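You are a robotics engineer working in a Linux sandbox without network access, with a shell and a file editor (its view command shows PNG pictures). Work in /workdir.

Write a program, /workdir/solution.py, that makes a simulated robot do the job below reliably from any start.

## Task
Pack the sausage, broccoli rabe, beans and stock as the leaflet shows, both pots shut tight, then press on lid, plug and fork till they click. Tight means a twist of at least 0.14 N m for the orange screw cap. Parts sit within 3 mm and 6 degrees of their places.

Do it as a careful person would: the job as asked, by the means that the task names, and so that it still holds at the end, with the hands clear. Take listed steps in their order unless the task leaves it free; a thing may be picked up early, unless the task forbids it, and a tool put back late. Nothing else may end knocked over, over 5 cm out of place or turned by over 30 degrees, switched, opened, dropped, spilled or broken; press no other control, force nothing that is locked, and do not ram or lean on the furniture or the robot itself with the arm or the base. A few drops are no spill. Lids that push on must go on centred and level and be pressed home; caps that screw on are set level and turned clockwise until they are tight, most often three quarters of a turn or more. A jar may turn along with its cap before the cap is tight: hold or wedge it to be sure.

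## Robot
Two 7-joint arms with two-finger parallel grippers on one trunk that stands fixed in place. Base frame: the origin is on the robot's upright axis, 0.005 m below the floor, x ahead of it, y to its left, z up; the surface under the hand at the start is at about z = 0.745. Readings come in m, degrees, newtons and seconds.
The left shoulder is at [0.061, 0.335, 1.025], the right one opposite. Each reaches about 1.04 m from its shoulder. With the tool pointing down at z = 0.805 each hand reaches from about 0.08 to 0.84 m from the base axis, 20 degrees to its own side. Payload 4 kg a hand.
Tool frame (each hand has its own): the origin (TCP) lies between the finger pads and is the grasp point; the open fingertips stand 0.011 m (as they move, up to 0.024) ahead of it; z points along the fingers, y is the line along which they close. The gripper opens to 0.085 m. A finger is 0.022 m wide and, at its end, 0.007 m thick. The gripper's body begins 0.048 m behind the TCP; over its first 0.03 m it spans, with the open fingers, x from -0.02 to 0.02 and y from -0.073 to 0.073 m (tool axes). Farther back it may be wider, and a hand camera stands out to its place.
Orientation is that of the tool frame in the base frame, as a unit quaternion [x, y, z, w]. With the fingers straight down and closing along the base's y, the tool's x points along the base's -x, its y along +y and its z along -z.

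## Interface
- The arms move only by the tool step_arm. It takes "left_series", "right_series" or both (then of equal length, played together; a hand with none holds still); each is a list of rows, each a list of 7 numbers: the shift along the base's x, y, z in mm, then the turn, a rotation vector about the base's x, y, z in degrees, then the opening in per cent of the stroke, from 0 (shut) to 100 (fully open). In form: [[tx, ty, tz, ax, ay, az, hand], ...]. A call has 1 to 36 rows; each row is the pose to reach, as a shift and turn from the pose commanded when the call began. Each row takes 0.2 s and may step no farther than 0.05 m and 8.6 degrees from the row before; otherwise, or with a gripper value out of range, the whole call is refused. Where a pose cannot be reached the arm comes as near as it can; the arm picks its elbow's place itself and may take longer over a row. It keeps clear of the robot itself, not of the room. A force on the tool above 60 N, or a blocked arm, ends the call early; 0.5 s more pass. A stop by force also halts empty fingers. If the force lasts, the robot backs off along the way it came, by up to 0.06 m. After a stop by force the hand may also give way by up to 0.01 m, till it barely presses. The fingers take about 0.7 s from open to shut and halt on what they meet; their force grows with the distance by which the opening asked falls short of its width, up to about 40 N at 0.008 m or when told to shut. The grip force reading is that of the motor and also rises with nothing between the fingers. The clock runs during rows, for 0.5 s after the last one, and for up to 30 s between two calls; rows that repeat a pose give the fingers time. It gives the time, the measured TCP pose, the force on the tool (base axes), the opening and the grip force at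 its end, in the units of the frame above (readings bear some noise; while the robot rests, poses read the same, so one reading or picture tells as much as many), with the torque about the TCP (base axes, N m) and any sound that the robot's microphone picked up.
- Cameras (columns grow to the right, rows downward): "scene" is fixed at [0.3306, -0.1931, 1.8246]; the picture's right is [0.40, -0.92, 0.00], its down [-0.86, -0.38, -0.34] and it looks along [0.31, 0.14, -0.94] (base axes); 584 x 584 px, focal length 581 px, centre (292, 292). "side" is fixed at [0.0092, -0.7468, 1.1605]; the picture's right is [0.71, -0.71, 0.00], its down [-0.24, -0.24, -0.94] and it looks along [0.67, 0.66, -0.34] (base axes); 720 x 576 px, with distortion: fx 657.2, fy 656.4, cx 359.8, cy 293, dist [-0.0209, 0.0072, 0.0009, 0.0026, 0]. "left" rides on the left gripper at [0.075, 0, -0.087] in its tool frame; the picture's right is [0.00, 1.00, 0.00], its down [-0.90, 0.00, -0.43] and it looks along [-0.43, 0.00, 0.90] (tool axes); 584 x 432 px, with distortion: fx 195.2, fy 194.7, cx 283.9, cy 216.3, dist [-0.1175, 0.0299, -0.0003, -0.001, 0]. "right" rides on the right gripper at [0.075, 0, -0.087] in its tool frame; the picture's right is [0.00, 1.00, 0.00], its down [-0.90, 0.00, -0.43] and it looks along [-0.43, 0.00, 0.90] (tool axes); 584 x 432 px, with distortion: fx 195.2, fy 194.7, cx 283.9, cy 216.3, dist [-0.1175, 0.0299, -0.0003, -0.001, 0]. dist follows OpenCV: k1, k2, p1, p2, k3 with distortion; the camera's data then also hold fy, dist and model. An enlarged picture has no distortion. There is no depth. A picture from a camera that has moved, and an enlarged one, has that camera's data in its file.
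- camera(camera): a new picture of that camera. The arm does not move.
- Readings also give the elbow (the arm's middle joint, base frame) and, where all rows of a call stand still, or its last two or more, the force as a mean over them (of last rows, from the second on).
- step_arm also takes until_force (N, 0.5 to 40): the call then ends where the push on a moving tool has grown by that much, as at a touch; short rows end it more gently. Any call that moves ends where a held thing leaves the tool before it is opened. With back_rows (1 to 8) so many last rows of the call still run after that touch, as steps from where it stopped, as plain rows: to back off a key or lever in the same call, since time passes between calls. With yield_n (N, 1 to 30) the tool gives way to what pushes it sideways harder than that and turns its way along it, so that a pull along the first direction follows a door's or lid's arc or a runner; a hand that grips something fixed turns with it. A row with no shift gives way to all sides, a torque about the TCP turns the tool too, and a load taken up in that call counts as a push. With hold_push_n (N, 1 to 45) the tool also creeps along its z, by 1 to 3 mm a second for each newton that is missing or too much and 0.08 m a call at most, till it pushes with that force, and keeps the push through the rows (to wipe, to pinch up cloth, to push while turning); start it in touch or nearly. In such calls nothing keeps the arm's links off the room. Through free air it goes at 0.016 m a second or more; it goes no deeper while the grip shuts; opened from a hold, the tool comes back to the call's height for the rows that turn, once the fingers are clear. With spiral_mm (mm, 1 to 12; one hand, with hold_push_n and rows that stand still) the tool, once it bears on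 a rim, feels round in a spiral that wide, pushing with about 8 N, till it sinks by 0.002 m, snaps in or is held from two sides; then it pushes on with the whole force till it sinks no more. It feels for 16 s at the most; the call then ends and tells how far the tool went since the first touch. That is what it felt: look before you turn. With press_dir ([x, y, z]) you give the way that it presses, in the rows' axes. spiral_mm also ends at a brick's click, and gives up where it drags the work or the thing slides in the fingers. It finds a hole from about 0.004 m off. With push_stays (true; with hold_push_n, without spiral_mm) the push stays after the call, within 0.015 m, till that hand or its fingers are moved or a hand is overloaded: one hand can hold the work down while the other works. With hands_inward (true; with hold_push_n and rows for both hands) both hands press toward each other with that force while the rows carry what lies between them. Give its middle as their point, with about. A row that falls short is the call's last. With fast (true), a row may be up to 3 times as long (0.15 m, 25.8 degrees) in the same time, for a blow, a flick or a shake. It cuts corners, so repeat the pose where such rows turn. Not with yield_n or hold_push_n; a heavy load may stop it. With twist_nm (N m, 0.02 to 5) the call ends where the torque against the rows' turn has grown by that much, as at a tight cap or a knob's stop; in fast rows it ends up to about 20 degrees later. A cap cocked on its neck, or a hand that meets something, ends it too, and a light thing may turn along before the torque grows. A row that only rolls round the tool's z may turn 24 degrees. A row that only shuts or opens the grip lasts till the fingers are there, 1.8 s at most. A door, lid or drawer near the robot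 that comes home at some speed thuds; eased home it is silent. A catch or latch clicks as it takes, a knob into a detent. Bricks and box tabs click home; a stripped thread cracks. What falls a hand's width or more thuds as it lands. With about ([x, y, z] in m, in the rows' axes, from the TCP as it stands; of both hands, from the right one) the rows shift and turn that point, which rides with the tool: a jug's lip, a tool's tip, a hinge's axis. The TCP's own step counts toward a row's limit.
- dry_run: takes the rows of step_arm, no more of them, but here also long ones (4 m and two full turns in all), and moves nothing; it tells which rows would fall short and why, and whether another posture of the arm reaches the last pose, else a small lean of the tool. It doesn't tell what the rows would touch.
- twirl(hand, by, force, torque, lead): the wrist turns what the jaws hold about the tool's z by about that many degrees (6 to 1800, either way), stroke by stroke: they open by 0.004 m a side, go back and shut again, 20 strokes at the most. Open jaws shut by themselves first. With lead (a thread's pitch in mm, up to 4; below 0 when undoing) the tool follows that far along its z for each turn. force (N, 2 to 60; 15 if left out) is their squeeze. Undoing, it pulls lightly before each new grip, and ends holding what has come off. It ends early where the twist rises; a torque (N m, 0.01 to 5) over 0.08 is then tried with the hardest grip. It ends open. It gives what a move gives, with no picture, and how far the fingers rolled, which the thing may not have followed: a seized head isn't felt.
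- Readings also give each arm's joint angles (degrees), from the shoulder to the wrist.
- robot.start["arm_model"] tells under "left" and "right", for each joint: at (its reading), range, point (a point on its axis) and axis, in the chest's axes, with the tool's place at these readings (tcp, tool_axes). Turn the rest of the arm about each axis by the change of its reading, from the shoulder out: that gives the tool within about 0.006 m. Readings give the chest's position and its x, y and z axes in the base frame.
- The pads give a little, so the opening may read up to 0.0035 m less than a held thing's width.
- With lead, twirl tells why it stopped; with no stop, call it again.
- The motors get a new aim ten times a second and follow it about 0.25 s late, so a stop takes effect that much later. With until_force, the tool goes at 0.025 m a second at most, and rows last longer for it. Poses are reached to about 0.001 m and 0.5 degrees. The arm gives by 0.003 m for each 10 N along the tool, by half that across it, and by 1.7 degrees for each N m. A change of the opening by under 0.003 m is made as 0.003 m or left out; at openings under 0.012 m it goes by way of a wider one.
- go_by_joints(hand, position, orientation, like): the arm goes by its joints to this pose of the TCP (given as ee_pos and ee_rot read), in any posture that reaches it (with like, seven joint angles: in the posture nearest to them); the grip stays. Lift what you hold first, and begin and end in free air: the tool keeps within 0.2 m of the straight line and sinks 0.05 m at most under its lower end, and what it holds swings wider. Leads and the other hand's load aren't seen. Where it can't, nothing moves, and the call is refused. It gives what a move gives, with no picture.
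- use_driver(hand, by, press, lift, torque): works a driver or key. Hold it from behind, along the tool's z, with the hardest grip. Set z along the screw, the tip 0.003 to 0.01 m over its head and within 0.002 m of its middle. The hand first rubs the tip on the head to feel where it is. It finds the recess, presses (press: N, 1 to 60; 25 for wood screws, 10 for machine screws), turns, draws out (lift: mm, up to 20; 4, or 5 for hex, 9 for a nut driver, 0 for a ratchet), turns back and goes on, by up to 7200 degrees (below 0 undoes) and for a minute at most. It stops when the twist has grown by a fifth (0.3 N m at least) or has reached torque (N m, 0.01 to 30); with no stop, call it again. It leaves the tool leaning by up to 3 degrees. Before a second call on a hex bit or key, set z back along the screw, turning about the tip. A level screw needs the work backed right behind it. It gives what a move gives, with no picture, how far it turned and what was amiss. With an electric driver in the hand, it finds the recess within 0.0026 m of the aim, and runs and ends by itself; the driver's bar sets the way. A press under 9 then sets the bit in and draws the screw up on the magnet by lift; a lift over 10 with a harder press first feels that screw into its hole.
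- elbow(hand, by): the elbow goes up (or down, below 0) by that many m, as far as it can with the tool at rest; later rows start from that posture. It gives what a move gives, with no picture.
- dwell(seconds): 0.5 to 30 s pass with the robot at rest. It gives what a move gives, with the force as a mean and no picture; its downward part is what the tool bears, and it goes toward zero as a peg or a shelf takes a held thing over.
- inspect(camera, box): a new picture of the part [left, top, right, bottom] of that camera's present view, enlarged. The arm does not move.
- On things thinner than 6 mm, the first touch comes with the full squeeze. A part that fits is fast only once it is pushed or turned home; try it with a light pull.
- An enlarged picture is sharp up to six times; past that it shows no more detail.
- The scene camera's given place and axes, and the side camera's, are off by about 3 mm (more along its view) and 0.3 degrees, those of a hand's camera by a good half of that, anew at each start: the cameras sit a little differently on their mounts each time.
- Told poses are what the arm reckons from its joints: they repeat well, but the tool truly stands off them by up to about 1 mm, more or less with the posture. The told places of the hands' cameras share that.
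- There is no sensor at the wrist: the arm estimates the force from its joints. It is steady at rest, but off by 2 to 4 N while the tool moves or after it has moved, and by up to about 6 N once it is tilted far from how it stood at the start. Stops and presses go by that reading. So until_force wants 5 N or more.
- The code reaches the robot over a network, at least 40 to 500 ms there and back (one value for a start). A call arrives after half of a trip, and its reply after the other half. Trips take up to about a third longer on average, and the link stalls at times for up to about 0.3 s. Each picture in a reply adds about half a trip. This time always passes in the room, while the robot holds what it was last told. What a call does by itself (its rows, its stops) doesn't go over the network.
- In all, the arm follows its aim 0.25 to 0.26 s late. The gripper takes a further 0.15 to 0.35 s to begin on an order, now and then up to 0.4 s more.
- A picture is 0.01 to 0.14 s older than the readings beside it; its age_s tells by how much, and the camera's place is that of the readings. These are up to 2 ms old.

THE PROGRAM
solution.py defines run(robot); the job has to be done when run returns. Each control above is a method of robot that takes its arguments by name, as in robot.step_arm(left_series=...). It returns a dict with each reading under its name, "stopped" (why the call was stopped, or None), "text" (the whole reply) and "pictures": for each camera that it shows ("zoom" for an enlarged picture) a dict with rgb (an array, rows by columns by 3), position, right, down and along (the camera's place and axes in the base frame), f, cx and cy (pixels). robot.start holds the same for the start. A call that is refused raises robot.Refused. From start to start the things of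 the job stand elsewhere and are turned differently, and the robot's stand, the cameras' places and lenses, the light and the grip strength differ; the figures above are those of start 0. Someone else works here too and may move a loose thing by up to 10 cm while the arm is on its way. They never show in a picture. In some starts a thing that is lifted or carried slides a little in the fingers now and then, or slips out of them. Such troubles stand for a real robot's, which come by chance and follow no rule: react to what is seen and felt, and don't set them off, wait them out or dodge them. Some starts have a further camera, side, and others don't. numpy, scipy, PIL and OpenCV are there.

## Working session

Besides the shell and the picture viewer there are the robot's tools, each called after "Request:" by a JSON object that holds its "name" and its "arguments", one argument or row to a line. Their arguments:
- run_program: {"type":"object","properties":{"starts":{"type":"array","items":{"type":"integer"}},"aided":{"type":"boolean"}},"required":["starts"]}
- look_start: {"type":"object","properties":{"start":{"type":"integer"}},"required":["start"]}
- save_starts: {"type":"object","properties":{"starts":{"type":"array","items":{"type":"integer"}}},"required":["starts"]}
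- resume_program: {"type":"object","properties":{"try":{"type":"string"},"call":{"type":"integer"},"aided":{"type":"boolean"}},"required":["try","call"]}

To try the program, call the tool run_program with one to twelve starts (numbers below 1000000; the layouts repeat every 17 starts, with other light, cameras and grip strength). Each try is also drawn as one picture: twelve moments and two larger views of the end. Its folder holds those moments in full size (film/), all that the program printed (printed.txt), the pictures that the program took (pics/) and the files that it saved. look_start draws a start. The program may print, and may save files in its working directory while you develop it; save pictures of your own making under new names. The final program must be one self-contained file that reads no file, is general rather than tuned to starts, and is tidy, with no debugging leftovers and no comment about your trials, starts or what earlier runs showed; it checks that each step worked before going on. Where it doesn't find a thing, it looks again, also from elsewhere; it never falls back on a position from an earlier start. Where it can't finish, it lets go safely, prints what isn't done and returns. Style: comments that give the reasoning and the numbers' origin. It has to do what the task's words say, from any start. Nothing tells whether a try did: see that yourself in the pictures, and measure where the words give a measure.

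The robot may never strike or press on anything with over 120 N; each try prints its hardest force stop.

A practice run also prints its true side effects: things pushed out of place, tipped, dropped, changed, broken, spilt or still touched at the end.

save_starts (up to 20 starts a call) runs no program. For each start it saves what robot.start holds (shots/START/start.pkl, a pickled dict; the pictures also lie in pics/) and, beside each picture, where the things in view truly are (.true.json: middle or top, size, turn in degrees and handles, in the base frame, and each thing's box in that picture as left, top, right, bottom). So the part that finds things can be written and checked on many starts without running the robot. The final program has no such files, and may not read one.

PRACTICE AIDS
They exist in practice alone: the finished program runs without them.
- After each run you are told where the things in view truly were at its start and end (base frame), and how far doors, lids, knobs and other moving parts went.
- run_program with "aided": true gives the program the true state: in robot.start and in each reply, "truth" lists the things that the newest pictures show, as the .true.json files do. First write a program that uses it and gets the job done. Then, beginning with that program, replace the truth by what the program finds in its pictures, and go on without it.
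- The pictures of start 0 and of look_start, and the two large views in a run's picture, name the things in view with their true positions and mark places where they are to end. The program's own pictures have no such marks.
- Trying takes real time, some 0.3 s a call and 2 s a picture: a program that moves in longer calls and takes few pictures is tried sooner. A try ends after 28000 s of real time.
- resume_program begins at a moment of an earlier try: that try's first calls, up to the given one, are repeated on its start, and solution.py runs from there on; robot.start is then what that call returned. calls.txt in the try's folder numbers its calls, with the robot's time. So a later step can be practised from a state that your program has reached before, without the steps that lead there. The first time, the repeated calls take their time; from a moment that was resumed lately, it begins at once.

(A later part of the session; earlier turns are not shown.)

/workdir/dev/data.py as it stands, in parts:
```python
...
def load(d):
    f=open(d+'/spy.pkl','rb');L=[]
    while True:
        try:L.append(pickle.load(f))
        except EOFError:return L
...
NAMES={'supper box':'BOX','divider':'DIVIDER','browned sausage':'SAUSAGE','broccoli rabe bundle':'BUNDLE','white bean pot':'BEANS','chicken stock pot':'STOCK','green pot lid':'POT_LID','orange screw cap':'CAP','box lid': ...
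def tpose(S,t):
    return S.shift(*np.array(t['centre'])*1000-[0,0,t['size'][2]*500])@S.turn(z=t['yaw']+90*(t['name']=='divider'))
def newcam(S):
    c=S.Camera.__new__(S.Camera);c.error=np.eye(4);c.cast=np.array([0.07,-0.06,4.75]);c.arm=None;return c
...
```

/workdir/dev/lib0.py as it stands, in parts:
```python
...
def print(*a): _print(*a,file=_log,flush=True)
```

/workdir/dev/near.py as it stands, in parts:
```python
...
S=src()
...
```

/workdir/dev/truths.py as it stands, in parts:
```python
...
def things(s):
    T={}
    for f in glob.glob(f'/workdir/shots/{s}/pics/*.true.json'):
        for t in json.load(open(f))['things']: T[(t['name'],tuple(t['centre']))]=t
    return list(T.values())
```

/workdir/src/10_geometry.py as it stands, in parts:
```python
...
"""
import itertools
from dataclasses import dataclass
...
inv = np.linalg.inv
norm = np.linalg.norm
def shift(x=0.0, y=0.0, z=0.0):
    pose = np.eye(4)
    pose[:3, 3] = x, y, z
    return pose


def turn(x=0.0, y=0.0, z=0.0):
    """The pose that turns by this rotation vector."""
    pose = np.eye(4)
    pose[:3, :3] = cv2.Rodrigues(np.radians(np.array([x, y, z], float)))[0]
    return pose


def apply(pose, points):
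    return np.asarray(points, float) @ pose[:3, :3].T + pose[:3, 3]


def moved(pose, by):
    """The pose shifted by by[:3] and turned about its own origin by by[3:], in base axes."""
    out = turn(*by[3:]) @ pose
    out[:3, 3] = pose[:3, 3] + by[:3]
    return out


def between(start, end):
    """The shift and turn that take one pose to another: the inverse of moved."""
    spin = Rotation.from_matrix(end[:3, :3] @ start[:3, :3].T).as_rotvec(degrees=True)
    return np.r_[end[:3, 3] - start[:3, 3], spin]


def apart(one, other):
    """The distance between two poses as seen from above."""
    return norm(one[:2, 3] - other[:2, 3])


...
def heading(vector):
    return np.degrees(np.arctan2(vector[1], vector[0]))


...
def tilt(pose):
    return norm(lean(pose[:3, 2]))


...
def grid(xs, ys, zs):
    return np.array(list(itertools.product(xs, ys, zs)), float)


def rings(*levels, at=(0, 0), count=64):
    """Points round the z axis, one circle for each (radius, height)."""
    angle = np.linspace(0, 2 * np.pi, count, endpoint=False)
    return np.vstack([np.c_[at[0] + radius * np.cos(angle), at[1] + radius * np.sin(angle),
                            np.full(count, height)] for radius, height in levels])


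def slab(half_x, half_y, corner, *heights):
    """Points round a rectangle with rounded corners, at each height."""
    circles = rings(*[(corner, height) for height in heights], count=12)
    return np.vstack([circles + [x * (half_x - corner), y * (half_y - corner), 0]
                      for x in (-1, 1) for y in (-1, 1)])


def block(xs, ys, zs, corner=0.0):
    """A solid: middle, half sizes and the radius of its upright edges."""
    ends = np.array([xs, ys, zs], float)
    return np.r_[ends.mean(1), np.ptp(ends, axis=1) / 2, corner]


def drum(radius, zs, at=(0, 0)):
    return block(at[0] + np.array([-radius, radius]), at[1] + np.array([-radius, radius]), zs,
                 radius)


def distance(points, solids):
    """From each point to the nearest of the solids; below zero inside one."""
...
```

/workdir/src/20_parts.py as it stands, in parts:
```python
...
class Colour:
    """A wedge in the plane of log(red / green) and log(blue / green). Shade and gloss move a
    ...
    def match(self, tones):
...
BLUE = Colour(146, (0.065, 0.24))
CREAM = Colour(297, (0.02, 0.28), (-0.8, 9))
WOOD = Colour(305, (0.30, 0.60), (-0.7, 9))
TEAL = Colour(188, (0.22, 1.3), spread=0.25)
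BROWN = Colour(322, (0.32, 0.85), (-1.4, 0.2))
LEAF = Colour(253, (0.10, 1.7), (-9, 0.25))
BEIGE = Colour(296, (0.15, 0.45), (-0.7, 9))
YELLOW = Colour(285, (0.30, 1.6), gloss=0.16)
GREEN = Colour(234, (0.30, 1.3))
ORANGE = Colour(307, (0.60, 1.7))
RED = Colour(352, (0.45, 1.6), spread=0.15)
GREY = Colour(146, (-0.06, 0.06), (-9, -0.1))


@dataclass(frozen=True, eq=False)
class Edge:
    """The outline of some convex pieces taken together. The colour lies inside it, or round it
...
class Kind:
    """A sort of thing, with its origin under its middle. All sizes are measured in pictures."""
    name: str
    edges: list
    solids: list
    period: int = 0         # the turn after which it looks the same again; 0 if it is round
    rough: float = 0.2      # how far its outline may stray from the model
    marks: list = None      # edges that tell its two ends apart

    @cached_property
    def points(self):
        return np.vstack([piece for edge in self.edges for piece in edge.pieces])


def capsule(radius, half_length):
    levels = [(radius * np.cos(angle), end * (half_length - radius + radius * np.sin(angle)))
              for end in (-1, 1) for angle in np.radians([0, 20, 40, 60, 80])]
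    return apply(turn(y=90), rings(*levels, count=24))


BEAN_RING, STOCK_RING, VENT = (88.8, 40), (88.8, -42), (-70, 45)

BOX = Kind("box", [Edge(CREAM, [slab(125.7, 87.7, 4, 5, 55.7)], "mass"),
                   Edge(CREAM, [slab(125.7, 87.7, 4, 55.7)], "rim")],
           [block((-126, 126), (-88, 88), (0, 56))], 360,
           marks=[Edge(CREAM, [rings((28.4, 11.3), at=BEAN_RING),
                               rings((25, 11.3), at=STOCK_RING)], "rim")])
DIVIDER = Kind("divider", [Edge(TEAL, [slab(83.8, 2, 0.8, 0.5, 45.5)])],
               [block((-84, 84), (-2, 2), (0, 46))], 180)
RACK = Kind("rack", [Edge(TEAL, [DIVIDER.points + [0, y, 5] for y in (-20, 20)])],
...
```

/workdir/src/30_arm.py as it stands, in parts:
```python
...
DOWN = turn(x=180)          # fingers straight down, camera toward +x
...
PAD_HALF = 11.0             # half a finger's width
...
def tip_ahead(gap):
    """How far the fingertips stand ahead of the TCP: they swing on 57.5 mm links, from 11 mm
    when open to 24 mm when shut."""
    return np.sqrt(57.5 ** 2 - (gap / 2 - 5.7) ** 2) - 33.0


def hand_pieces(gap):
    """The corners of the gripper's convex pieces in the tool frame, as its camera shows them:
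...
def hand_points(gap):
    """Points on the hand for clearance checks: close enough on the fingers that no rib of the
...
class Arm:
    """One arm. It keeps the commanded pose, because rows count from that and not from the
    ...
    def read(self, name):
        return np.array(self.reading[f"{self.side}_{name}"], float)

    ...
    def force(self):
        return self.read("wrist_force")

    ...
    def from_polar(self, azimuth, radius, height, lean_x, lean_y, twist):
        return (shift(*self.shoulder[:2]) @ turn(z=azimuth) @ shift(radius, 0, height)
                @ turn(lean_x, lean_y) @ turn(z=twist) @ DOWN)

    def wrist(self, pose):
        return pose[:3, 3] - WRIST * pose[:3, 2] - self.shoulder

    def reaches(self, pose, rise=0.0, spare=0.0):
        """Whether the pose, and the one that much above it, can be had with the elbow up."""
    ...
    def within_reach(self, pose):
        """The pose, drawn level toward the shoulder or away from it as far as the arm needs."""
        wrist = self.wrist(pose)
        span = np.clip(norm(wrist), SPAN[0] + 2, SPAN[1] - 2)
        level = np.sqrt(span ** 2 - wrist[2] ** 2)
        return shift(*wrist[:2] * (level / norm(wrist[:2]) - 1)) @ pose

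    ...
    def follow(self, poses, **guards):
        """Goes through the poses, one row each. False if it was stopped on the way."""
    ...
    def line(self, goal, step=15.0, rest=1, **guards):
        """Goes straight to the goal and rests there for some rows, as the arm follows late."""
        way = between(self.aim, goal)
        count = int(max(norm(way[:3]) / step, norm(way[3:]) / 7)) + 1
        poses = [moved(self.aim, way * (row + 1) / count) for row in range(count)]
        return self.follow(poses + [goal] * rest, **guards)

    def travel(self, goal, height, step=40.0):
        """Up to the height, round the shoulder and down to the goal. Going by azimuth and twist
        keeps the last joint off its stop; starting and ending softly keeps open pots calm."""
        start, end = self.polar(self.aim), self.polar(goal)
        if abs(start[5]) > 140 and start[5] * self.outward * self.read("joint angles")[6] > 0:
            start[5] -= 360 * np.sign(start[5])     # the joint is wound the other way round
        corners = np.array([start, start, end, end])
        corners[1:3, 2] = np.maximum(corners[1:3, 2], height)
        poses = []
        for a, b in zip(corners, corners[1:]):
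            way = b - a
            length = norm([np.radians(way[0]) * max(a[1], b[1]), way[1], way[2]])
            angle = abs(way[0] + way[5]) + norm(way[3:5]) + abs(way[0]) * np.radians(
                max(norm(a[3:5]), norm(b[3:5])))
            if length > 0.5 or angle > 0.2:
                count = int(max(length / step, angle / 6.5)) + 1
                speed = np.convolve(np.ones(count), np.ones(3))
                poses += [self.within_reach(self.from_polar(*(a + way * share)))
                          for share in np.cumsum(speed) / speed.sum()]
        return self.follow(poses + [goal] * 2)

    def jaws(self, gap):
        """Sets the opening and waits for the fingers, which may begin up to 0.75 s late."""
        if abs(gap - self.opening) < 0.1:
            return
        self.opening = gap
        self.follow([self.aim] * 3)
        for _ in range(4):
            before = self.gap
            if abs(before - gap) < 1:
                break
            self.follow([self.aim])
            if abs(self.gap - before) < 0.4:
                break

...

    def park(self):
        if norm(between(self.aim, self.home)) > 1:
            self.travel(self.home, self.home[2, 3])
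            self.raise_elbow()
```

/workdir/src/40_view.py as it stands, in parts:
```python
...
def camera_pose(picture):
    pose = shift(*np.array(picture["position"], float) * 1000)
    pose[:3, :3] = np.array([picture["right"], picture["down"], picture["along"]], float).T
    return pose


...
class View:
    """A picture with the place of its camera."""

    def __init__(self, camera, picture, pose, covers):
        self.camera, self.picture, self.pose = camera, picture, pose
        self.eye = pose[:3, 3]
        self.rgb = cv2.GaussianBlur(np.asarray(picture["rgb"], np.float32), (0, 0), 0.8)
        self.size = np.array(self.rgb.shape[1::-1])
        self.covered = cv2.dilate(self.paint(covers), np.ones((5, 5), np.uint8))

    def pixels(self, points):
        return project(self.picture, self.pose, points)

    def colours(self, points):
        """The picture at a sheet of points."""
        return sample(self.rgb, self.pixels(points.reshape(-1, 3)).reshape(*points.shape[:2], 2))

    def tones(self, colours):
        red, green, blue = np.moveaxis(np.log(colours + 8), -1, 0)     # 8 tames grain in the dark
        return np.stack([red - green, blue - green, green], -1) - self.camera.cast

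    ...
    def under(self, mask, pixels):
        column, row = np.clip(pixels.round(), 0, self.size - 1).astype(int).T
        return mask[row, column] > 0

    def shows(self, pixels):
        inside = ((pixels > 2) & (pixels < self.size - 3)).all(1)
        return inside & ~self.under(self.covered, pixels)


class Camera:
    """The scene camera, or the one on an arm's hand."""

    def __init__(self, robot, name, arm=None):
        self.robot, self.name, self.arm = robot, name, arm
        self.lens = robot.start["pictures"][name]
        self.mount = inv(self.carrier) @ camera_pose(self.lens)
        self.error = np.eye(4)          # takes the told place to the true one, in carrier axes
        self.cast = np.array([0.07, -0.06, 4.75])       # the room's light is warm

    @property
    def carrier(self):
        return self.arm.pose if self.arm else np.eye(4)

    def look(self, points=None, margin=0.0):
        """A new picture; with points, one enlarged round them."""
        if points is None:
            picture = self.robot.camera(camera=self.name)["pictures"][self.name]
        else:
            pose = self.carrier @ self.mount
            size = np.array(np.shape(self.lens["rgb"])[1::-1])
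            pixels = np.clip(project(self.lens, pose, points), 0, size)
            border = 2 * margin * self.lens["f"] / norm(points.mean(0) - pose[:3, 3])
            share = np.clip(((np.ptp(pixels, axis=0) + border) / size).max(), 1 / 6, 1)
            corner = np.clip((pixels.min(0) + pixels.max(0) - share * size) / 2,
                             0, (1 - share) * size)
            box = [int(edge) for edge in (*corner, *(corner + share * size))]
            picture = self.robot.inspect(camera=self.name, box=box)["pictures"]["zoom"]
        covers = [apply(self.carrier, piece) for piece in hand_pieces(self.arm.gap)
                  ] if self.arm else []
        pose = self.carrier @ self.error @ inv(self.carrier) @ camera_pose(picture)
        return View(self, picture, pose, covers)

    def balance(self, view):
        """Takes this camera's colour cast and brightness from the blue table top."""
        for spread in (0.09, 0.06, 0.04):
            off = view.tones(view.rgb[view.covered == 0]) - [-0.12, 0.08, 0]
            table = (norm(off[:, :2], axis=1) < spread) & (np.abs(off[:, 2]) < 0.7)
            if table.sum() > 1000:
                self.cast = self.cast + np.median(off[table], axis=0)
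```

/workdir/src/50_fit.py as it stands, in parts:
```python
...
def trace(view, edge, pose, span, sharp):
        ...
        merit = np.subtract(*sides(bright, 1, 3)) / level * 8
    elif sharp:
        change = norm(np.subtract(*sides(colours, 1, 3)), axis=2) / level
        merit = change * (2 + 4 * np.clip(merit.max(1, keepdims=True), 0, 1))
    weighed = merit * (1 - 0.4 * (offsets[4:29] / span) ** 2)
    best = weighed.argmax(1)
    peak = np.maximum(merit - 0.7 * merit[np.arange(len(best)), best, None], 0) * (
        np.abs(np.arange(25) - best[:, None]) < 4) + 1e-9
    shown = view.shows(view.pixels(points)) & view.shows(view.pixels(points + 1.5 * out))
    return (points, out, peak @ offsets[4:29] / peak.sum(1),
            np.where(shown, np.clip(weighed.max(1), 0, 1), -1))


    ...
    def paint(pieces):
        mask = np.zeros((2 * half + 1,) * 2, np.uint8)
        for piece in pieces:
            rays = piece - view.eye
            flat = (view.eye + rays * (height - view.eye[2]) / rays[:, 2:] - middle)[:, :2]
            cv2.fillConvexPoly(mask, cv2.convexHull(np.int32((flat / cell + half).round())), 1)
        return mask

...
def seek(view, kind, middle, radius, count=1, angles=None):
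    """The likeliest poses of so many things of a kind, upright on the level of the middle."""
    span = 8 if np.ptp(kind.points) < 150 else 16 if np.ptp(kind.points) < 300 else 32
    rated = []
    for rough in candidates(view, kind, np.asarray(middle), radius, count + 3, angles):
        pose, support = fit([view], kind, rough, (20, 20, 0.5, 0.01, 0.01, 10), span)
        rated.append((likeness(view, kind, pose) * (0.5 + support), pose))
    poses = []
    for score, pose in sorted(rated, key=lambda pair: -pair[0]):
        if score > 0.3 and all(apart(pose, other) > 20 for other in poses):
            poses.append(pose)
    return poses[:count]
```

```bash
cd /workdir && python - <<'E'
p='src/20_parts.py';s=open(p).read()
a=s.index('BEAN_RING, STOCK_RING, VENT')
s=s[:a]+'''# The box's x points to its pot end and its y to the bean side; the lid's axes are the same.
LANES = (-54, 0, 54)
SLOTS = (-14.5, 51.5)
BEAN_RING, STOCK_RING, VENT = (88.8, 40), (88.8, -42), (-70, 45)
FLOOR, RIM, LID_TOP = 4.0, 56.0, 60.7

WALLS = ([block((-126, 126), (y * 85.2, y * 88), (0, RIM)) for y in (-1, 1)]
         + [block((x * 123.2, x * 126), (-88, 88), (0, RIM)) for x in (-1, 1)])
FITTINGS = ([block((-106, -34), (lane + y * 14.3, lane + y * 16.7), (0, 13))
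             for lane in LANES for y in (-1, 1)]
            + [block((-8.5, 46.5), (y * 25.8, y * 28.2), (0, 13)) for y in (-1, 1)]
            + [block((x - 6.5, x + 6.5), (y * 79, y * 86), (0, 49)) for x in SLOTS for y in (-1, 1)]
            + [drum(28.4, (0, 11.3), BEAN_RING), drum(25, (0, 11.3), STOCK_RING)])

BOX = Kind("box",
           [Edge(CREAM, [slab(125.7, 87.7, 4, 5, 55.7)], "mass"),
            Edge(CREAM, [slab(125.7, 87.7, 4, 55.7)], "rim")],
           [block((-126, 126), (-88, 88), (0, FLOOR))] + WALLS + FITTINGS, 360,
           marks=[Edge(CREAM, [rings((28.4, 11.3), at=BEAN_RING),
                               rings((25, 11.3), at=STOCK_RING)], "rim")])
DIVIDER = Kind("divider", [Edge(TEAL, [slab(83.8, 2, 0.8, 0.5, 45.5)])],
               [block((-84, 84), (-2, 2), (0, 46))], 180)
SAUSAGE = Kind("sausage", [Edge(BROWN, [capsule(13.1, 47.8) + [0, 0, 12.5]])],
               [block((-47, 47), (-12, 12), (0, 25), 10)], 180, 0.6)
BUNDLE = Kind("broccoli rabe", [Edge(LEAF, [rings((17.6, 5), (19.3, 13), (18.1, 22))])],
              [drum(20, (0, 28))], rough=0.9)
# The pots are clear: what shows is their filling, and the bean pot's rim as a faint line.
BEANS = Kind("bean pot",
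             [Edge(BEIGE, [rings((24, 0.7), (23.3, 29.1))]), Edge(BEIGE, [rings((25, 36))], "line")],
             [drum(25.5, (0, 36))], rough=0.3)
STOCK = Kind("stock pot", [Edge(YELLOW, [rings((20.2, 28.8))])],
             [drum(21, (0, 30)), drum(17.3, (30, 44))])
POT_LID = Kind("green lid", [Edge(GREEN, [rings((28.4, 0), (28.4, 13.2))])], [drum(28.5, (0, 15))])
CAP = Kind("orange cap", [Edge(ORANGE, [rings((21, 0.6), (21.3, 9), (19.9, 14.8))])],
           [drum(21, (0, 15))])
LID = Kind("box lid",
           [Edge(TEAL, [slab(129.3, 91.3, 2, 0, 10.5)]),
            Edge(TEAL, [slab(118.5, 80.5, 0.1, 12.7)], "window")],
           [block((-130, 130), (-92, 92), (0, 12.7)), block((-40, 40), (-7, 7), (0, 34))]
           + [block((x - 4, x + 4), (y - 2, y + 2), (0, 24)) for x in (-40, 20) for y in (-43, -61)],
           360, marks=[Edge(Colour(175, (0.15, 1.3), spread=0.3), [rings((8.8, 12.7), at=VENT)])])
PLUG = Kind("plug",
            [Edge(RED, [rings((8.9, 6), (8.9, 7.5)), rings((6.9, 8), (6.9, 17.1), (5, 20))])],
            [drum(9, (0, 20))])
FORK = Kind("fork",
            [Edge(GREY, [grid((-69.8, 24), (-6.7, 6.7), (1.5, 11)),
                         grid((23.9, 69.7), (-10.7, 10.7), (5.5, 7.5))])],
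            [block((-70, 22), (-7, 7), (0, 13)), block((22, 70), (-11, 11), (0, 8))], 360, 0.3)
# The rack is known by the two dividers that stand in it, 40 mm apart and 5 mm up.
IN_RACK = (shift(0, -20, 5), shift(0, 20, 5))
RACK = Kind("rack", [Edge(TEAL, [apply(slot, DIVIDER.points) for slot in IN_RACK])],
            [block((-52, 52), (-32, 32), (0, 18))], 180)
# The leaflet leans back by 30 degrees; its origin is at its foot, and steps stand in for it.
LEAFLET = Kind("leaflet",
               [Edge(PAPER, [apply(shift(z=3) @ turn(y=30), grid([0], (-210, 210), (0, 300)))])],
               [block((z * 0.577, 170), (-210, 210), (0, z + 20)) for z in range(0, 260, 20)],
               360, 2.0)
BOARD = Kind("board", [Edge(WOOD, [slab(105, 100, 3, 0, 12)])],
             [block((-105, 105), (-101, 101), (0, 12))], 180, 0.5)
RING = Kind("wooden ring", [Edge(WOOD, [rings((16, 0), (16, 10))])], [drum(16, (0, 12))])


@dataclass(frozen=True)
class Hold:
    """How a kind of part is held."""
    tip: float              # height of the fingertips over the part's foot
    width: float            # what the jaws read on it
    squeeze: float          # the opening asked for; food dents from 7 N, and 2 mm short gives 6
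    free: float             # the least opening that lets it go
    shifts: tuple = (0,)    # where along the part the fingers may take it, the best first
    pitch: float = 45       # how far the hand may lean when it puts the part in its place
    drops: tuple = (0,)     # from how high it may be let go, where the fingers lack room


HOLDS = {
    DIVIDER: Hold(26, 3, 0, 12, (0, -25, 25)),
    SAUSAGE: Hold(7, 24, 22, 29, (0, -12, 12, -24, 24), drops=(0, 3, 5, 7, 10, 14)),
    BUNDLE: Hold(15, 38, 35, 42, drops=(0, 2, 4, 7)),
    BEANS: Hold(24, 50, 46, 55, pitch=30),
    STOCK: Hold(33, 34, 29, 41, pitch=30),
    POT_LID: Hold(3, 57, 52, 61, pitch=30),
    CAP: Hold(3, 41.5, 35, 46, pitch=0),
    LID: Hold(15.5, 13, 0, 22),
    PLUG: Hold(9.5, 13, 0, 20),
    FORK: Hold(2.5, 13, 0, 20, (-20,)),     # there the fingers come down between the clips
    BOX: Hold(38, 2, 0, 12, (18,)),         # by a long wall, between the dividers
}


@dataclass(frozen=True, eq=False)
class Place:
    """Where a part ends, in the box's axes."""
    kind: Kind
    pose: np.ndarray
    proud: float = 3.0      # how much higher it may stand once it has entered its seat
    push: float = 0.0       # the first push on a part that clicks home


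# The leaflet's steps in their order. Within a step the order is free.
STEPS = [
    [Place(DIVIDER, shift(x, 0, FLOOR) @ turn(z=90), 2.0) for x in SLOTS],
    [Place(SAUSAGE, shift(-70, lane, FLOOR)) for lane in LANES],
    [Place(BUNDLE, shift(18.6, lane, FLOOR)) for lane in LANES],
    [Place(BEANS, shift(*BEAN_RING, FLOOR)), Place(STOCK, shift(*STOCK_RING, FLOOR))],
    [Place(POT_LID, shift(*BEAN_RING, 30), 4.5, 18), Place(CAP, shift(*STOCK_RING, 37.5), 6.5)],
    [Place(LID, shift(z=LID_TOP - 12.7), 4.5, 30)],
    [Place(PLUG, shift(*VENT, LID_TOP - 3.5), 2.5, 20)],
    [Place(FORK, shift(10, -52, LID_TOP), 6.0, 22)],
]
PLACES = [place for step in STEPS for place in step]
'''
s=s.replace("WOOD = Colour","PAPER = Colour(300, (0.02, 0.17), (-0.5, 9))\nWOOD = Colour")
s=s.replace("GREY = Colour(146, (-0.06, 0.06), (-9, -0.1))\n","GREY = Colour(146, (-0.06, 0.06), (-9, -0.1))\nDARK = Colour(300, (-1, 1), (-9, -0.1), spread=2)\n")
s=s.replace('''for piece in edge.pieces])

''','''for piece in edge.pieces])

    @cached_property
    def shell(self):
        """Points all round the solids, no more than some 15 mm apart."""
        points = []
        for x, y, z, half_x, half_y, half_z, corner in self.solids[:5]:
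            loop = cv2.convexHull(np.float32(slab(half_x, half_y, corner, 0)[:, :2]))[:, 0]
            for a, b in zip(loop, np.roll(loop, -1, axis=0)):
                for at in np.linspace(a, b, int(norm(b - a) / 15) + 1, endpoint=False):
                    points += [(x + at[0], y + at[1], z + up * half_z) for up in (-1, 1)]
        return np.array(points)

    @property
    def height(self):
        return self.shell[:, 2].max()

''',1)
open(p,'w').write(s)

p='src/30_arm.py';s=open(p).read()
a=s.index('    def travel(');b=s.index('    def jaws(')
s=s[:a]+'''    def route(self, goal, height, inward=0.0):
        """Poses up to the height, round the shoulder and down to the goal, bowed inward by that
        much. Going by azimuth and twist keeps the last joint off its stop; starting and ending
        softly keeps open pots calm."""
        start, end = self.polar(self.aim), self.polar(goal)
        if abs(start[5]) > 140 and start[5] * self.outward * self.read("joint angles")[6] > 0:
            start[5] -= 360 * np.sign(start[5])     # the joint is wound the other way round
        corners = np.array([start, start, end, end])
        corners[1:3, 2] = np.maximum(corners[1:3, 2], height)
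        poses = []
        for a, b, bow in zip(corners, corners[1:], (0, inward, 0)):
            way = b - a
            length = norm([np.radians(way[0]) * max(a[1], b[1]), abs(way[1]) + np.pi * bow, way[2]])
            angle = abs(way[0] + way[5]) + norm(way[3:5]) + abs(way[0]) * np.radians(
                max(norm(a[3:5]), norm(b[3:5])))
            if length > 0.5 or angle > 0.2:
                speed = np.convolve(np.ones(int(max(length / 40, angle / 6.5)) + 1), np.ones(3))
                for share in np.cumsum(speed) / speed.sum():
                    polar = a + way * share
                    polar[1] -= bow * np.sin(np.pi * share)
                    poses.append(self.within_reach(self.from_polar(*polar)))
        return poses + [goal] * 2

    def lower(self, goal, slow):
        """Straight down to the goal or to a touch, the last stretch at 7 mm a second so that the
        touch is gentle. 6 N is just above what the force reading strays by."""
        near = shift(z=slow) @ goal
        count = max(int((self.aim[2, 3] - near[2, 3]) / 5), 0)
        poses = [moved(self.aim, between(self.aim, near) * (row + 1) / count)
                 for row in range(count)]
        heights = np.arange(0, min(slow, self.aim[2, 3] - goal[2, 3]), 1.4)[::-1]
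        return self.follow(poses + [shift(z=z) @ goal for z in heights] + [goal], until_force=6.0)

    def rise(self, by):
        return self.line(self.within_reach(shift(z=by) @ self.aim))

    def loaded(self, force):
        """The aim that makes the tool, now just touching, push down with about that force.
        The arm gives by 1 mm for each newton at 870 mm from the shoulder and less nearer in. It
        also gives outward; aiming a third as far inward keeps the box from sliding."""
        azimuth, radius = self.polar(self.aim)[:2]
        depth = force * radius / 870
        return shift(*apply(turn(z=azimuth), [-0.33 * depth, 0, -depth])) @ self.aim

    def press(self, force):
        """One push, too short for the arm to take itself for blocked, and back to a bare touch."""
        start, way = self.aim, between(self.aim, self.loaded(force))
        shares = (0.15, 0.35, 0.55, 0.8, 1, 1, 0.6, 0.3, 0.1, 0)
        if not self.follow([moved(start, way * share) for share in shares]):
            self.line(start)

'''+s[b:]
a=s.index('\n    def park(');s=s[:a]
open(p,'w').write(s)

p='src/40_view.py';s=open(p).read()
s=s.replace('''    def __init__(self, camera, picture, pose, covers):
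        self.camera, self.picture, self.pose = camera, picture, pose
''','''    def __init__(self, camera, picture, pose, covers):
        self.camera, self.picture, self.pose = camera, picture, pose
        self.screens = []       # (pose, solids) that may stand between the camera and a part
''')
s=s.replace('''        return inside & ~self.under(self.covered, pixels)
''','''        return inside & ~self.under(self.covered, pixels)

    def screened(self, points):
        rays = (self.eye - points) / norm(self.eye - points, axis=1, keepdims=True)
        steps = (points[:, None] + np.arange(4, 75, 4)[:, None] * rays[:, None]).reshape(-1, 3)
        hidden = np.zeros(len(steps), bool)
        for pose, solids in self.screens:
            hidden |= distance(apply(inv(pose), steps), solids) < 1
        return hidden.reshape(len(points), -1).any(1)

    def cover(self, kind, pose):
        """Leaves a thing out of all that is sought in this picture from now on."""
        mask = self.paint([apply(pose, piece) for piece in kind.edges[0].pieces])
        self.covered |= cv2.dilate(mask, np.ones((3, 3), np.uint8))
''')
s=s.replace('''        covers = [apply(self.carrier, piece) for piece in hand_pieces(self.arm.gap)
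                  ] if self.arm else []
        pose = self.carrier @ self.error @ inv(self.carrier) @ camera_pose(picture)
        return View(self, picture, pose, covers)''','''        # The picture is newer than the last reading, so it tells better where the hand rests.
        self.stood = camera_pose(picture) @ inv(self.mount)
        covers = hand_pieces(self.arm.gap) if self.arm else []
        return View(self, picture, self.stood @ self.error @ self.mount,
                    [apply(self.stood, piece) for piece in covers])''')
s=s.replace('''        self.error = np.eye(4) ''','''        self.stood = self.carrier       # the carrier's pose at the last picture
        self.error = np.eye(4) ''')
open(p,'w').write(s)

p='src/50_fit.py';s=open(p).read()
s=s.replace('''    shown = view.shows(view.pixels(points)) & view.shows(view.pixels(points + 1.5 * out))
''','''    shown = (view.shows(view.pixels(points)) & view.shows(view.pixels(points + 1.5 * out))
             & ~view.screened(points))
''').replace("if score > 0.3 and","if score > 0.25 and")
open(p,'w').write(s)
E
cat > src/60_bench.py <<'E'
# ------------------------------------------------------------------------- the bench, and plans

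@dataclass(eq=False)
class Thing:
    kind: Kind
    pose: np.ndarray

    @property
    def lying(self):
        return tilt(self.pose) > 55


@dataclass
class Plan:
    """A grip, and the poses in which the part is taken and left. These are turned so that the
    grip suits them, which makes no odds to a part that is round or alike at both ends."""
    cost: float
    arm: Arm
    grip: np.ndarray        # the tool's pose in the part's axes
    take: np.ndarray
    leave: np.ndarray


def grips(thing, most_pitch):
    """(cost, grip) for the ways to hold a thing. The hand leans only about the line along which
    the jaws close, so that the pads stay flat on the part."""
    hold = HOLDS[thing.kind]

    def by_corner(x, z, pitch, corner):
        return (shift(x, 0, z) @ turn(y=pitch) @ DOWN
                @ shift(-corner * PAD_HALF, 0, -tip_ahead(hold.width)))

    if thing.lying:
        # To stand it up the hand leans one way as it takes it and the other as it leaves it,
        # with one corner of the pads just off the table each time.
        radius = hold.width / 2 - 1
        return [(5, by_corner(-side * radius, hold.tip + PAD_HALF * np.tan(np.radians(pitch)) - 1,
                              side * pitch, -side))
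                for pitch in (30, 36, 42, 54) for side in (-1, 1) if most_pitch > 45]
    found = []
    for pitch in (0, -10, 10, -20, 20, -30, 30, -45, -60):
        corner = np.sign(pitch)
        for rank, along in enumerate(hold.shifts if abs(pitch) <= most_pitch else ()):
            grip = by_corner(along + corner * PAD_HALF * (1 - abs(pitch) / 65), hold.tip, pitch,
                             corner)
            ends = [grip, shift(along) @ turn(z=180) @ shift(-along) @ grip]
            sides = (-86.5, 86.5) if thing.kind is BOX else (0,)
            found += [(abs(pitch) / 5 + 2 * ((rank + 1) // 2), shift(y=side) @ end)
                      for end in ends[:2 if thing.kind.period == 360 else 1] for side in sides]
    return sorted(found, key=lambda pair: pair[0])


def stances(kind, pose):
    """(cost, pose) for all the poses that are the same to the part as this one."""
    if not kind.period:     # start from one whose y is level, which matters if it is tipped
        pose = pose @ turn(z=heading(pose[2, :2]) if tilt(pose) > 3 else 0)
    rolls = (0, -7, 7, -14, 14) if kind is SAUSAGE else (0,)
    return [(abs(roll) / 4, pose @ turn(z=angle) @ shift(z=12.5) @ turn(x=roll) @ shift(z=-12.5))
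            for roll in rolls for angle in range(0, 360, kind.period or 10)]


class Bench:
    """What is known of the table and the things on it."""

    def __init__(self):
        self.level = 740.0      # the table top, until a hand camera has measured it
        self.things = []        # all that is not packed, the box too
        self.packed = []        # places that are filled
        self.overview = None    # the last scene picture with the arms out of the way

    def all(self, kind):
        return [thing for thing in self.things if thing.kind is kind]

    @property
    def box(self):
        return self.all(BOX)[0]

    @property
    def top(self):
        """What a carried part has to pass over."""
        return self.level + max([RIM] + [place.pose[2, 3] + place.kind.height
                                         for place in self.packed])

    def others(self, but):
        contents = [Thing(place.kind, self.box.pose @ place.pose) for place in self.packed]
        return [thing for thing in self.things + contents if thing is not but]

    def clearance(self, points, others):
        """The least distance from the points to the other things, up to 30 mm."""
        least = 30.0
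        for thing in others:
            local = apply(inv(thing.pose), points)
            low, high = thing.kind.bounds
            near = local[((local > low - least) & (local < high + least)).all(1)]
            if len(near):
                least = min(least, distance(near, thing.kind.solids).min())
                if least < 0:
                    break
        return least

    def ground(self, thing):
        """The lowest and the highest of what lies under a thing."""
        points = apply(thing.pose, thing.kind.shell * 0.9)
        levels = np.full(len(points), self.level)
        for other in self.others(thing):
            if other.kind in (BOARD, LID, BOX):
                base = other.kind.solids[0]
                over = distance(apply(inv(other.pose), points) * [1, 1, 0] + [0, 0, 1], [base]) < 0
                levels[over] = np.maximum(levels[over], other.pose[2, 3] + base[2] + base[5])
        return levels.min(), levels.max()

    def screens(self):
        """What may hide a part's outline from a hand camera."""
        return [(self.box.pose, WALLS)] + [
            (thing.pose, thing.kind.solids) for thing in self.others(None)
            if thing.kind is RACK or thing.kind is DIVIDER and thing not in self.things]

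    def room(self, tool, gap, others):
        """The hand's clearance. The table may come close, as its height is well known."""
        points = apply(tool, hand_points(round(gap)))
        lowest = apply(tool, hand_points(round(max(gap - 8, 0))))[:, 2].min()
        return -99 if min(lowest, points[:, 2].min()) < self.level + 0.7 else self.clearance(
            points, others)

    def stance(self, arm, kind, grip, pose, others, leaving, spare):
        """(cost, stance) of the best way to have the part at a pose in this grip, or None.
        To take a part the jaws need more room, as its spot is less sure than its place."""
        hold, best = HOLDS[kind], None
        gap = hold.free + (0 if leaving else 4)
        sweeps = (0, -CAP_START / 2, -CAP_START) if leaving and kind is CAP else (0,)
        for cost, stance in stances(kind, pose):
            tools = [stance @ turn(z=sweep) @ grip for sweep in sweeps]
            if not all(arm.reaches(tool, HOVER, spare) for tool in tools):
                continue
            cost += abs(arm.polar(tools[0])[5]) / 60 + max(norm(arm.wrist(tools[0])) - 600, 0) / 60
            for drop in hold.drops if leaving else (0,):
                if best and cost + drop / 2 >= best[0]:
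                    break
                room = min(self.room(shift(z=drop) @ tool, gap, others) for tool in tools)
                total = cost + drop / 2 + (max(2 - room, 0) if leaving else max(6 - room, 0))
                if room > (0.3 if leaving else -1.5) and (not best or total < best[0]):
                    best = total, shift(z=drop) @ stance
        return best

    def plan(self, arms, thing, goal, most_pitch, spare=6.0):
        """The best plan to bring a thing to a pose in one grip, or None."""
        others, best = self.others(thing), None
        for (cost, grip), arm in itertools.product(grips(thing, most_pitch), arms):
            if best and cost >= best.cost:
                break
            take = self.stance(arm, thing.kind, grip, thing.pose, others, False, spare)
            leave = take and self.stance(arm, thing.kind, grip, goal, others, True, spare / 2)
            if leave and (not best or cost + take[0] + leave[0] < best.cost):
                best = Plan(cost + take[0] + leave[0], arm, grip, take[1], leave[1])
        return best

    def spots(self, thing):
        """(clearance, pose) for the free spots to set a thing down: on the board, or where the
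        scene picture shows bare table."""
        others = self.others(thing)
        view, found = self.overview, []
        for x, y, angle in grid(range(250, 800, 20), range(-560, 561, 20),
                                range(0, min(thing.kind.period, 180) or 1, 45)):
            trial = Thing(thing.kind, shift(x, y, self.level) @ turn(z=angle))
            foot = apply(trial.pose, thing.kind.shell[::4] * [1.3, 1.3, 0])
            on_board = [board for board in self.all(BOARD) if distance(
                apply(inv(board.pose), foot) * [1, 1, 0] + [0, 0, 6], BOARD.solids).max() < -5]
            if on_board:
                trial.pose = shift(z=BOARD.height) @ trial.pose
            elif BLUE.match(view.tones(view.colours(foot[None]))).min() < 0.3:
                continue
            room = self.clearance(apply(trial.pose, thing.kind.shell),
                                  [other for other in others if other not in on_board])
            if room > 10:
                found.append((room, trial.pose))
        return found

    def relay(self, arms, thing, goal):
        """A plan that brings a thing to a free spot from which it can go on to its goal: for
        the other hand to take it, or for a new grip. A thing that can't be stood up as it lies
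        is first laid down facing the shoulder."""
        def awkward(spot):
            return max(abs(arm.polar(spot[1])[1] - 480) for arm in arms) - 8 * spot[0]

        spots = [pose for _, pose in sorted(self.spots(thing), key=awkward)]
        plans = []
        for spot in spots[:12] + spots[12::max(len(spots) // 40, 1)]:
            onward = self.without(thing).plan(arms, Thing(thing.kind, spot), goal,
                                              HOLDS[thing.kind].pitch, 12.0)
            first = onward and self.plan(arms, thing, spot, 60)
            if first:
                plans.append((first.cost + onward.cost, first, spot))
                if len(plans) == 4:
                    break
        if plans:
            return min(plans, key=lambda entry: entry[0])[1:]
        for spot, arm in itertools.product(spots[:5] if thing.lying else [], arms):
            swing = arm.polar(spot)[0] + 180 - heading(thing.pose[:3, 2])
            laid = moved(thing.pose, np.r_[spot[:3, 3] - [*thing.pose[:2, 3], self.ground(thing)[1]],
                                           0, 0, swing])
            if first := self.plan(arms, thing, laid, 100):
                return first, laid
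        return None, None

    def without(self, thing):
        bench = copy.copy(self)
        bench.things = [other for other in self.things if other is not thing]
        return bench

    def effort(self, arms, box):
        """The cost of the hardest place still to fill, were the box to stand there."""
        others = self.all(LEAFLET) + [Thing(BOX, box)]
        hardest = 0.0
        for place in PLACES:
            part = Thing(place.kind, box @ place.pose)
            if place not in self.packed:
                ways = (cost + way[0] for cost, grip in grips(part, HOLDS[place.kind].pitch)
                        for arm in arms
                        if (way := self.stance(arm, place.kind, grip, part.pose, others, True, 5)))
                hardest = max(hardest, next(ways, np.inf))
                if hardest == np.inf:
                    break
            others.append(part)
        return hardest

    def handier(self, arms, origin):
        """A pose for the box from which all places can be reached, or None. It stays inside the
        task's 5 cm and 30 degrees from where the box was found."""
        box = self.box
        others = [thing for thing in self.things if thing is not box]
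        inward = heading(-origin[:2, 3])
        best = (np.inf, None)
        for far, side, angle in itertools.product((42, 28, 0), (0, -35, 35, -70, 70),
                                                  (0, -12, 12, -24, 24)):
            pose = moved(origin, np.r_[apply(turn(z=inward + side), [far, 0, 0]), 0, 0, angle])
            way = between(box.pose, pose)
            swept = np.vstack([apply(moved(box.pose, way * share), BOX.shell) for share in (0.5, 1)])
            if (far or not side) and self.clearance(swept, others) > 5:
                cost = self.effort(arms, pose) + abs(angle) / 12
                best = min(best, (cost, pose), key=lambda pair: pair[0])
        return best[1]
E
python - <<'E'
p='/workdir/src/20_parts.py';s=open(p).read()
s=s.replace('''    @property
    def height(self):
        return self.shell[:, 2].max()
''','''    @cached_property
    def bounds(self):
        solids = np.array(self.solids)
        return (solids[:, :3] - solids[:, 3:6]).min(0), (solids[:, :3] + solids[:, 3:6]).max(0)

    @property
    def height(self):
        return self.bounds[1][2]
''')
s+='''
HOVER = 60.0        # the hand looks at a part, and comes down on it, from this far above
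CAP_START = 40.0    # the cap's first turn, in the jaws; there is no room for them to go round
'''
open(p,'w').write(s)
p='/workdir/src/10_geometry.py';s=open(p).read();s=s.replace("import itertools","import copy\nimport itertools");open(p,'w').write(s)
p='/workdir/src/60_bench.py';s=open(p).read()
s=s.replace('''                for pitch in (30, 36, 42, 54) for side in (-1, 1) if most_pitch > 45]
''','''                for pitch in (30, 36, 42, 54) for side in (-1, 1) if most_pitch > 45
                ] + [(0, by_corner(-radius, hold.tip + PAD_HALF, 95, 0))] * (most_pitch > 95)
''');open(p,'w').write(s)
E
cat > dev/plan.py <<'E'
from near import *
from truths import things
import time,types
np.set_printoptions(precision=0)
def setup(s):
    st=pickle.load(open(f'shots/{s}/start.pkl','rb'));rb=types.SimpleNamespace(start=st);arms=[S.Arm(rb,x) for x in('left','right')]
    c=newcam(S);p=st['pictures']['scene'];v=S.View(c,p,S.camera_pose(p),[]);c.balance(v);b=S.Bench();b.overview=v
    for t in things(s):
        if t['name'] in NAMES:
            P=tpose(S,t)
            if t['tilt']>50 and 'plug' in t['name']: P=S.shift(*np.array(t['centre'])*1000)@S.turn(z=t['yaw'])@S.turn(y=99)@S.shift(z=-10)
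            b.things.append(S.Thing(getattr(S,NAMES[t['name']]),P))
    B=b.box.pose;b.level=B[2,3];o=B[:3,1]*np.sign(B[0,1]);h=int(S.heading(o));v.cover(S.BOX,B)
    for P in S.seek(v,S.LEAFLET,B[:3,3]+170*o,200,1,range(h-42,h+43,6)): b.things.append(S.Thing(S.LEAFLET,P))
    for P in S.seek(v,S.BOARD,[600,0,b.level],750): b.things.append(S.Thing(S.BOARD,P))
    D=b.all(S.DIVIDER)
    if D: P=D[0].pose.copy();P[:3,3]=np.mean([d.pose[:3,3] for d in D],0)-[0,0,5];b.things.append(S.Thing(S.RACK,P))
    return b,arms
if __name__=='__main__':
  for s in map(int,sys.argv[1:]):
    b,arms=setup(s);t0=time.time();line=f'{s}:'
    for i,pl in enumerate(S.PLACES):
        if i==2:
            e=b.effort(arms,b.box.pose);line+=' [eff %.0f'%e
            if e>12:
                P=b.handier(arms,b.box.pose)
                if P is not None: line+=' -> %.0f %s'%(b.effort(arms,P),S.between(b.box.pose,P)[[0,1,5]]);b.box.pose=P
            line+=']'
        goal=b.box.pose@pl.pose;C=b.all(pl.kind);line+=' '+pl.kind.name[:3]
        if C:
            R=[(p,t) for t in C if (p:=b.plan(arms,t,goal,S.HOLDS[pl.kind].pitch))]
            if R: p,t=min(R,key=lambda r:r[0].cost);line+=':%s%.0f'%(p.arm.side[0],p.cost)
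            else:
                t=C[0];p,spot=b.relay(arms,t,goal)
                if p: t.pose=spot;q=b.plan(arms,t,goal,S.HOLDS[pl.kind].pitch);line+=':%s%.0f>%s%.0f'%(p.arm.side[0],p.cost,q.arm.side[0],q.cost)
                else: line+=':FAIL'
            b.things.remove(t)
        else: line+='?'
        b.packed.append(pl)
    print(line,'%.0fs'%(time.time()-t0),flush=True)
E
export OMP_NUM_THREADS=1 OPENBLAS_NUM_THREADS=1; (python dev/plan.py 0 1 2 3 4 5 6 7 8 > tmp/p1 2>&1 & python dev/plan.py 9 10 11 12 13 14 15 16 > tmp/p2 2>&1; wait); cat tmp/p1 tmp/p2
```

```text
Still running in the background as job /tmp/bash_jobs.1000/1d7363a8e33a (pid 3366).
```

```bash
cd /workdir && cat tmp/p1 tmp/p2
```

```text
0: div:r3 div:r3 [eff inf] sau:r6 sau:r9 sau:r20 bro:FAIL bro:r2 bro:FAIL bea:r2 sto:r0 gre:r2 ora:r1 box:l9 plu:r4 for:l4 72s
1: div:l5 div:l5 [eff inf] sau:l14 sau:r16 sau:r10>l10 bro:FAIL bro:r7 bro:FAIL bea:l7 sto:r3 gre:l7 ora:FAIL box:l7 plu:r6>l4 for:l4 60s
2: div:l1 div:l1 [eff inf] sau:l6 sau:l6 sau:r13 bro:FAIL bro:l0 bro:FAIL bea:l1 sto:l0 gre:l1 ora:r1 box:l1 plu:l0 for:l5 140s
3: div:l2 div:r1 [eff inf] sau:r6 sau:r6 sau:r10 bro:FAIL bro:r1 bro:FAIL bea:r1 sto:r0 gre:r1 ora:r1 box:l3 plu:l1 for:l3 101s
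4: div:l3 div:l3 [eff inf] sau:l10 sau:l6 sau:l17 bro:FAIL bro:l3 bro:FAIL bea:l1 sto:l4 gre:l4 ora:l3 box:l5 plu:l1 for:l10 61s
5: div:l3 div:l4 [eff inf] sau:r13 sau:l12 sau:r14>l7 bro:FAIL bro:l5 bro:FAIL bea:l4 sto:r2 gre:l6 ora:r3 box:l4 plu:l2 for:l3 65s
9: div:l1 div:l2 [eff inf] sau:l6 sau:r8 sau:r12 bro:FAIL bro:r2 bro:FAIL bea:l1 sto:l0 gre:l1 ora:l0 box:l1 plu:l0 for:l3 134s
10: div:r6 div:l6 [eff inf] sau:r13 sau:r10 sau:r12 bro:FAIL bro:r7 bro:FAIL bea:l4 sto:l7 gre:l4 ora:FAIL box:FAIL plu:r3 for:FAIL 45s
11: div:l2 div:l3 [eff inf] sau:l7 sau:l12 sau:r25 bro:FAIL bro:l5 bro:FAIL bea:l4 sto:l1 gre:l4 ora:r3 box:l3 plu:l1 for:l3 82s
12: div:l2 div:l2 [eff inf] sau:l10 sau:l12 sau:l23 bro:FAIL bro:r4 bro:FAIL bea:l1 sto:l0 gre:l2 ora:l0 box:l1 plu:l0 for:l3 116s
13: div:l3 div:l5 [eff inf] sau:l9 sau:r17 sau:r6>l8 bro:FAIL bro:r9 bro:FAIL bea:l6 sto:l3 gre:l6 ora:l2 box:l3 plu:l2 for:l3 68s
14: div:r5 div:r3 [eff inf] sau:r9 sau:r9 sau:r15 bro:FAIL bro:r2 bro:FAIL bea:r2 sto:r1 gre:r2 ora:r1 box:FAIL plu:r5 for:r9 65s
```

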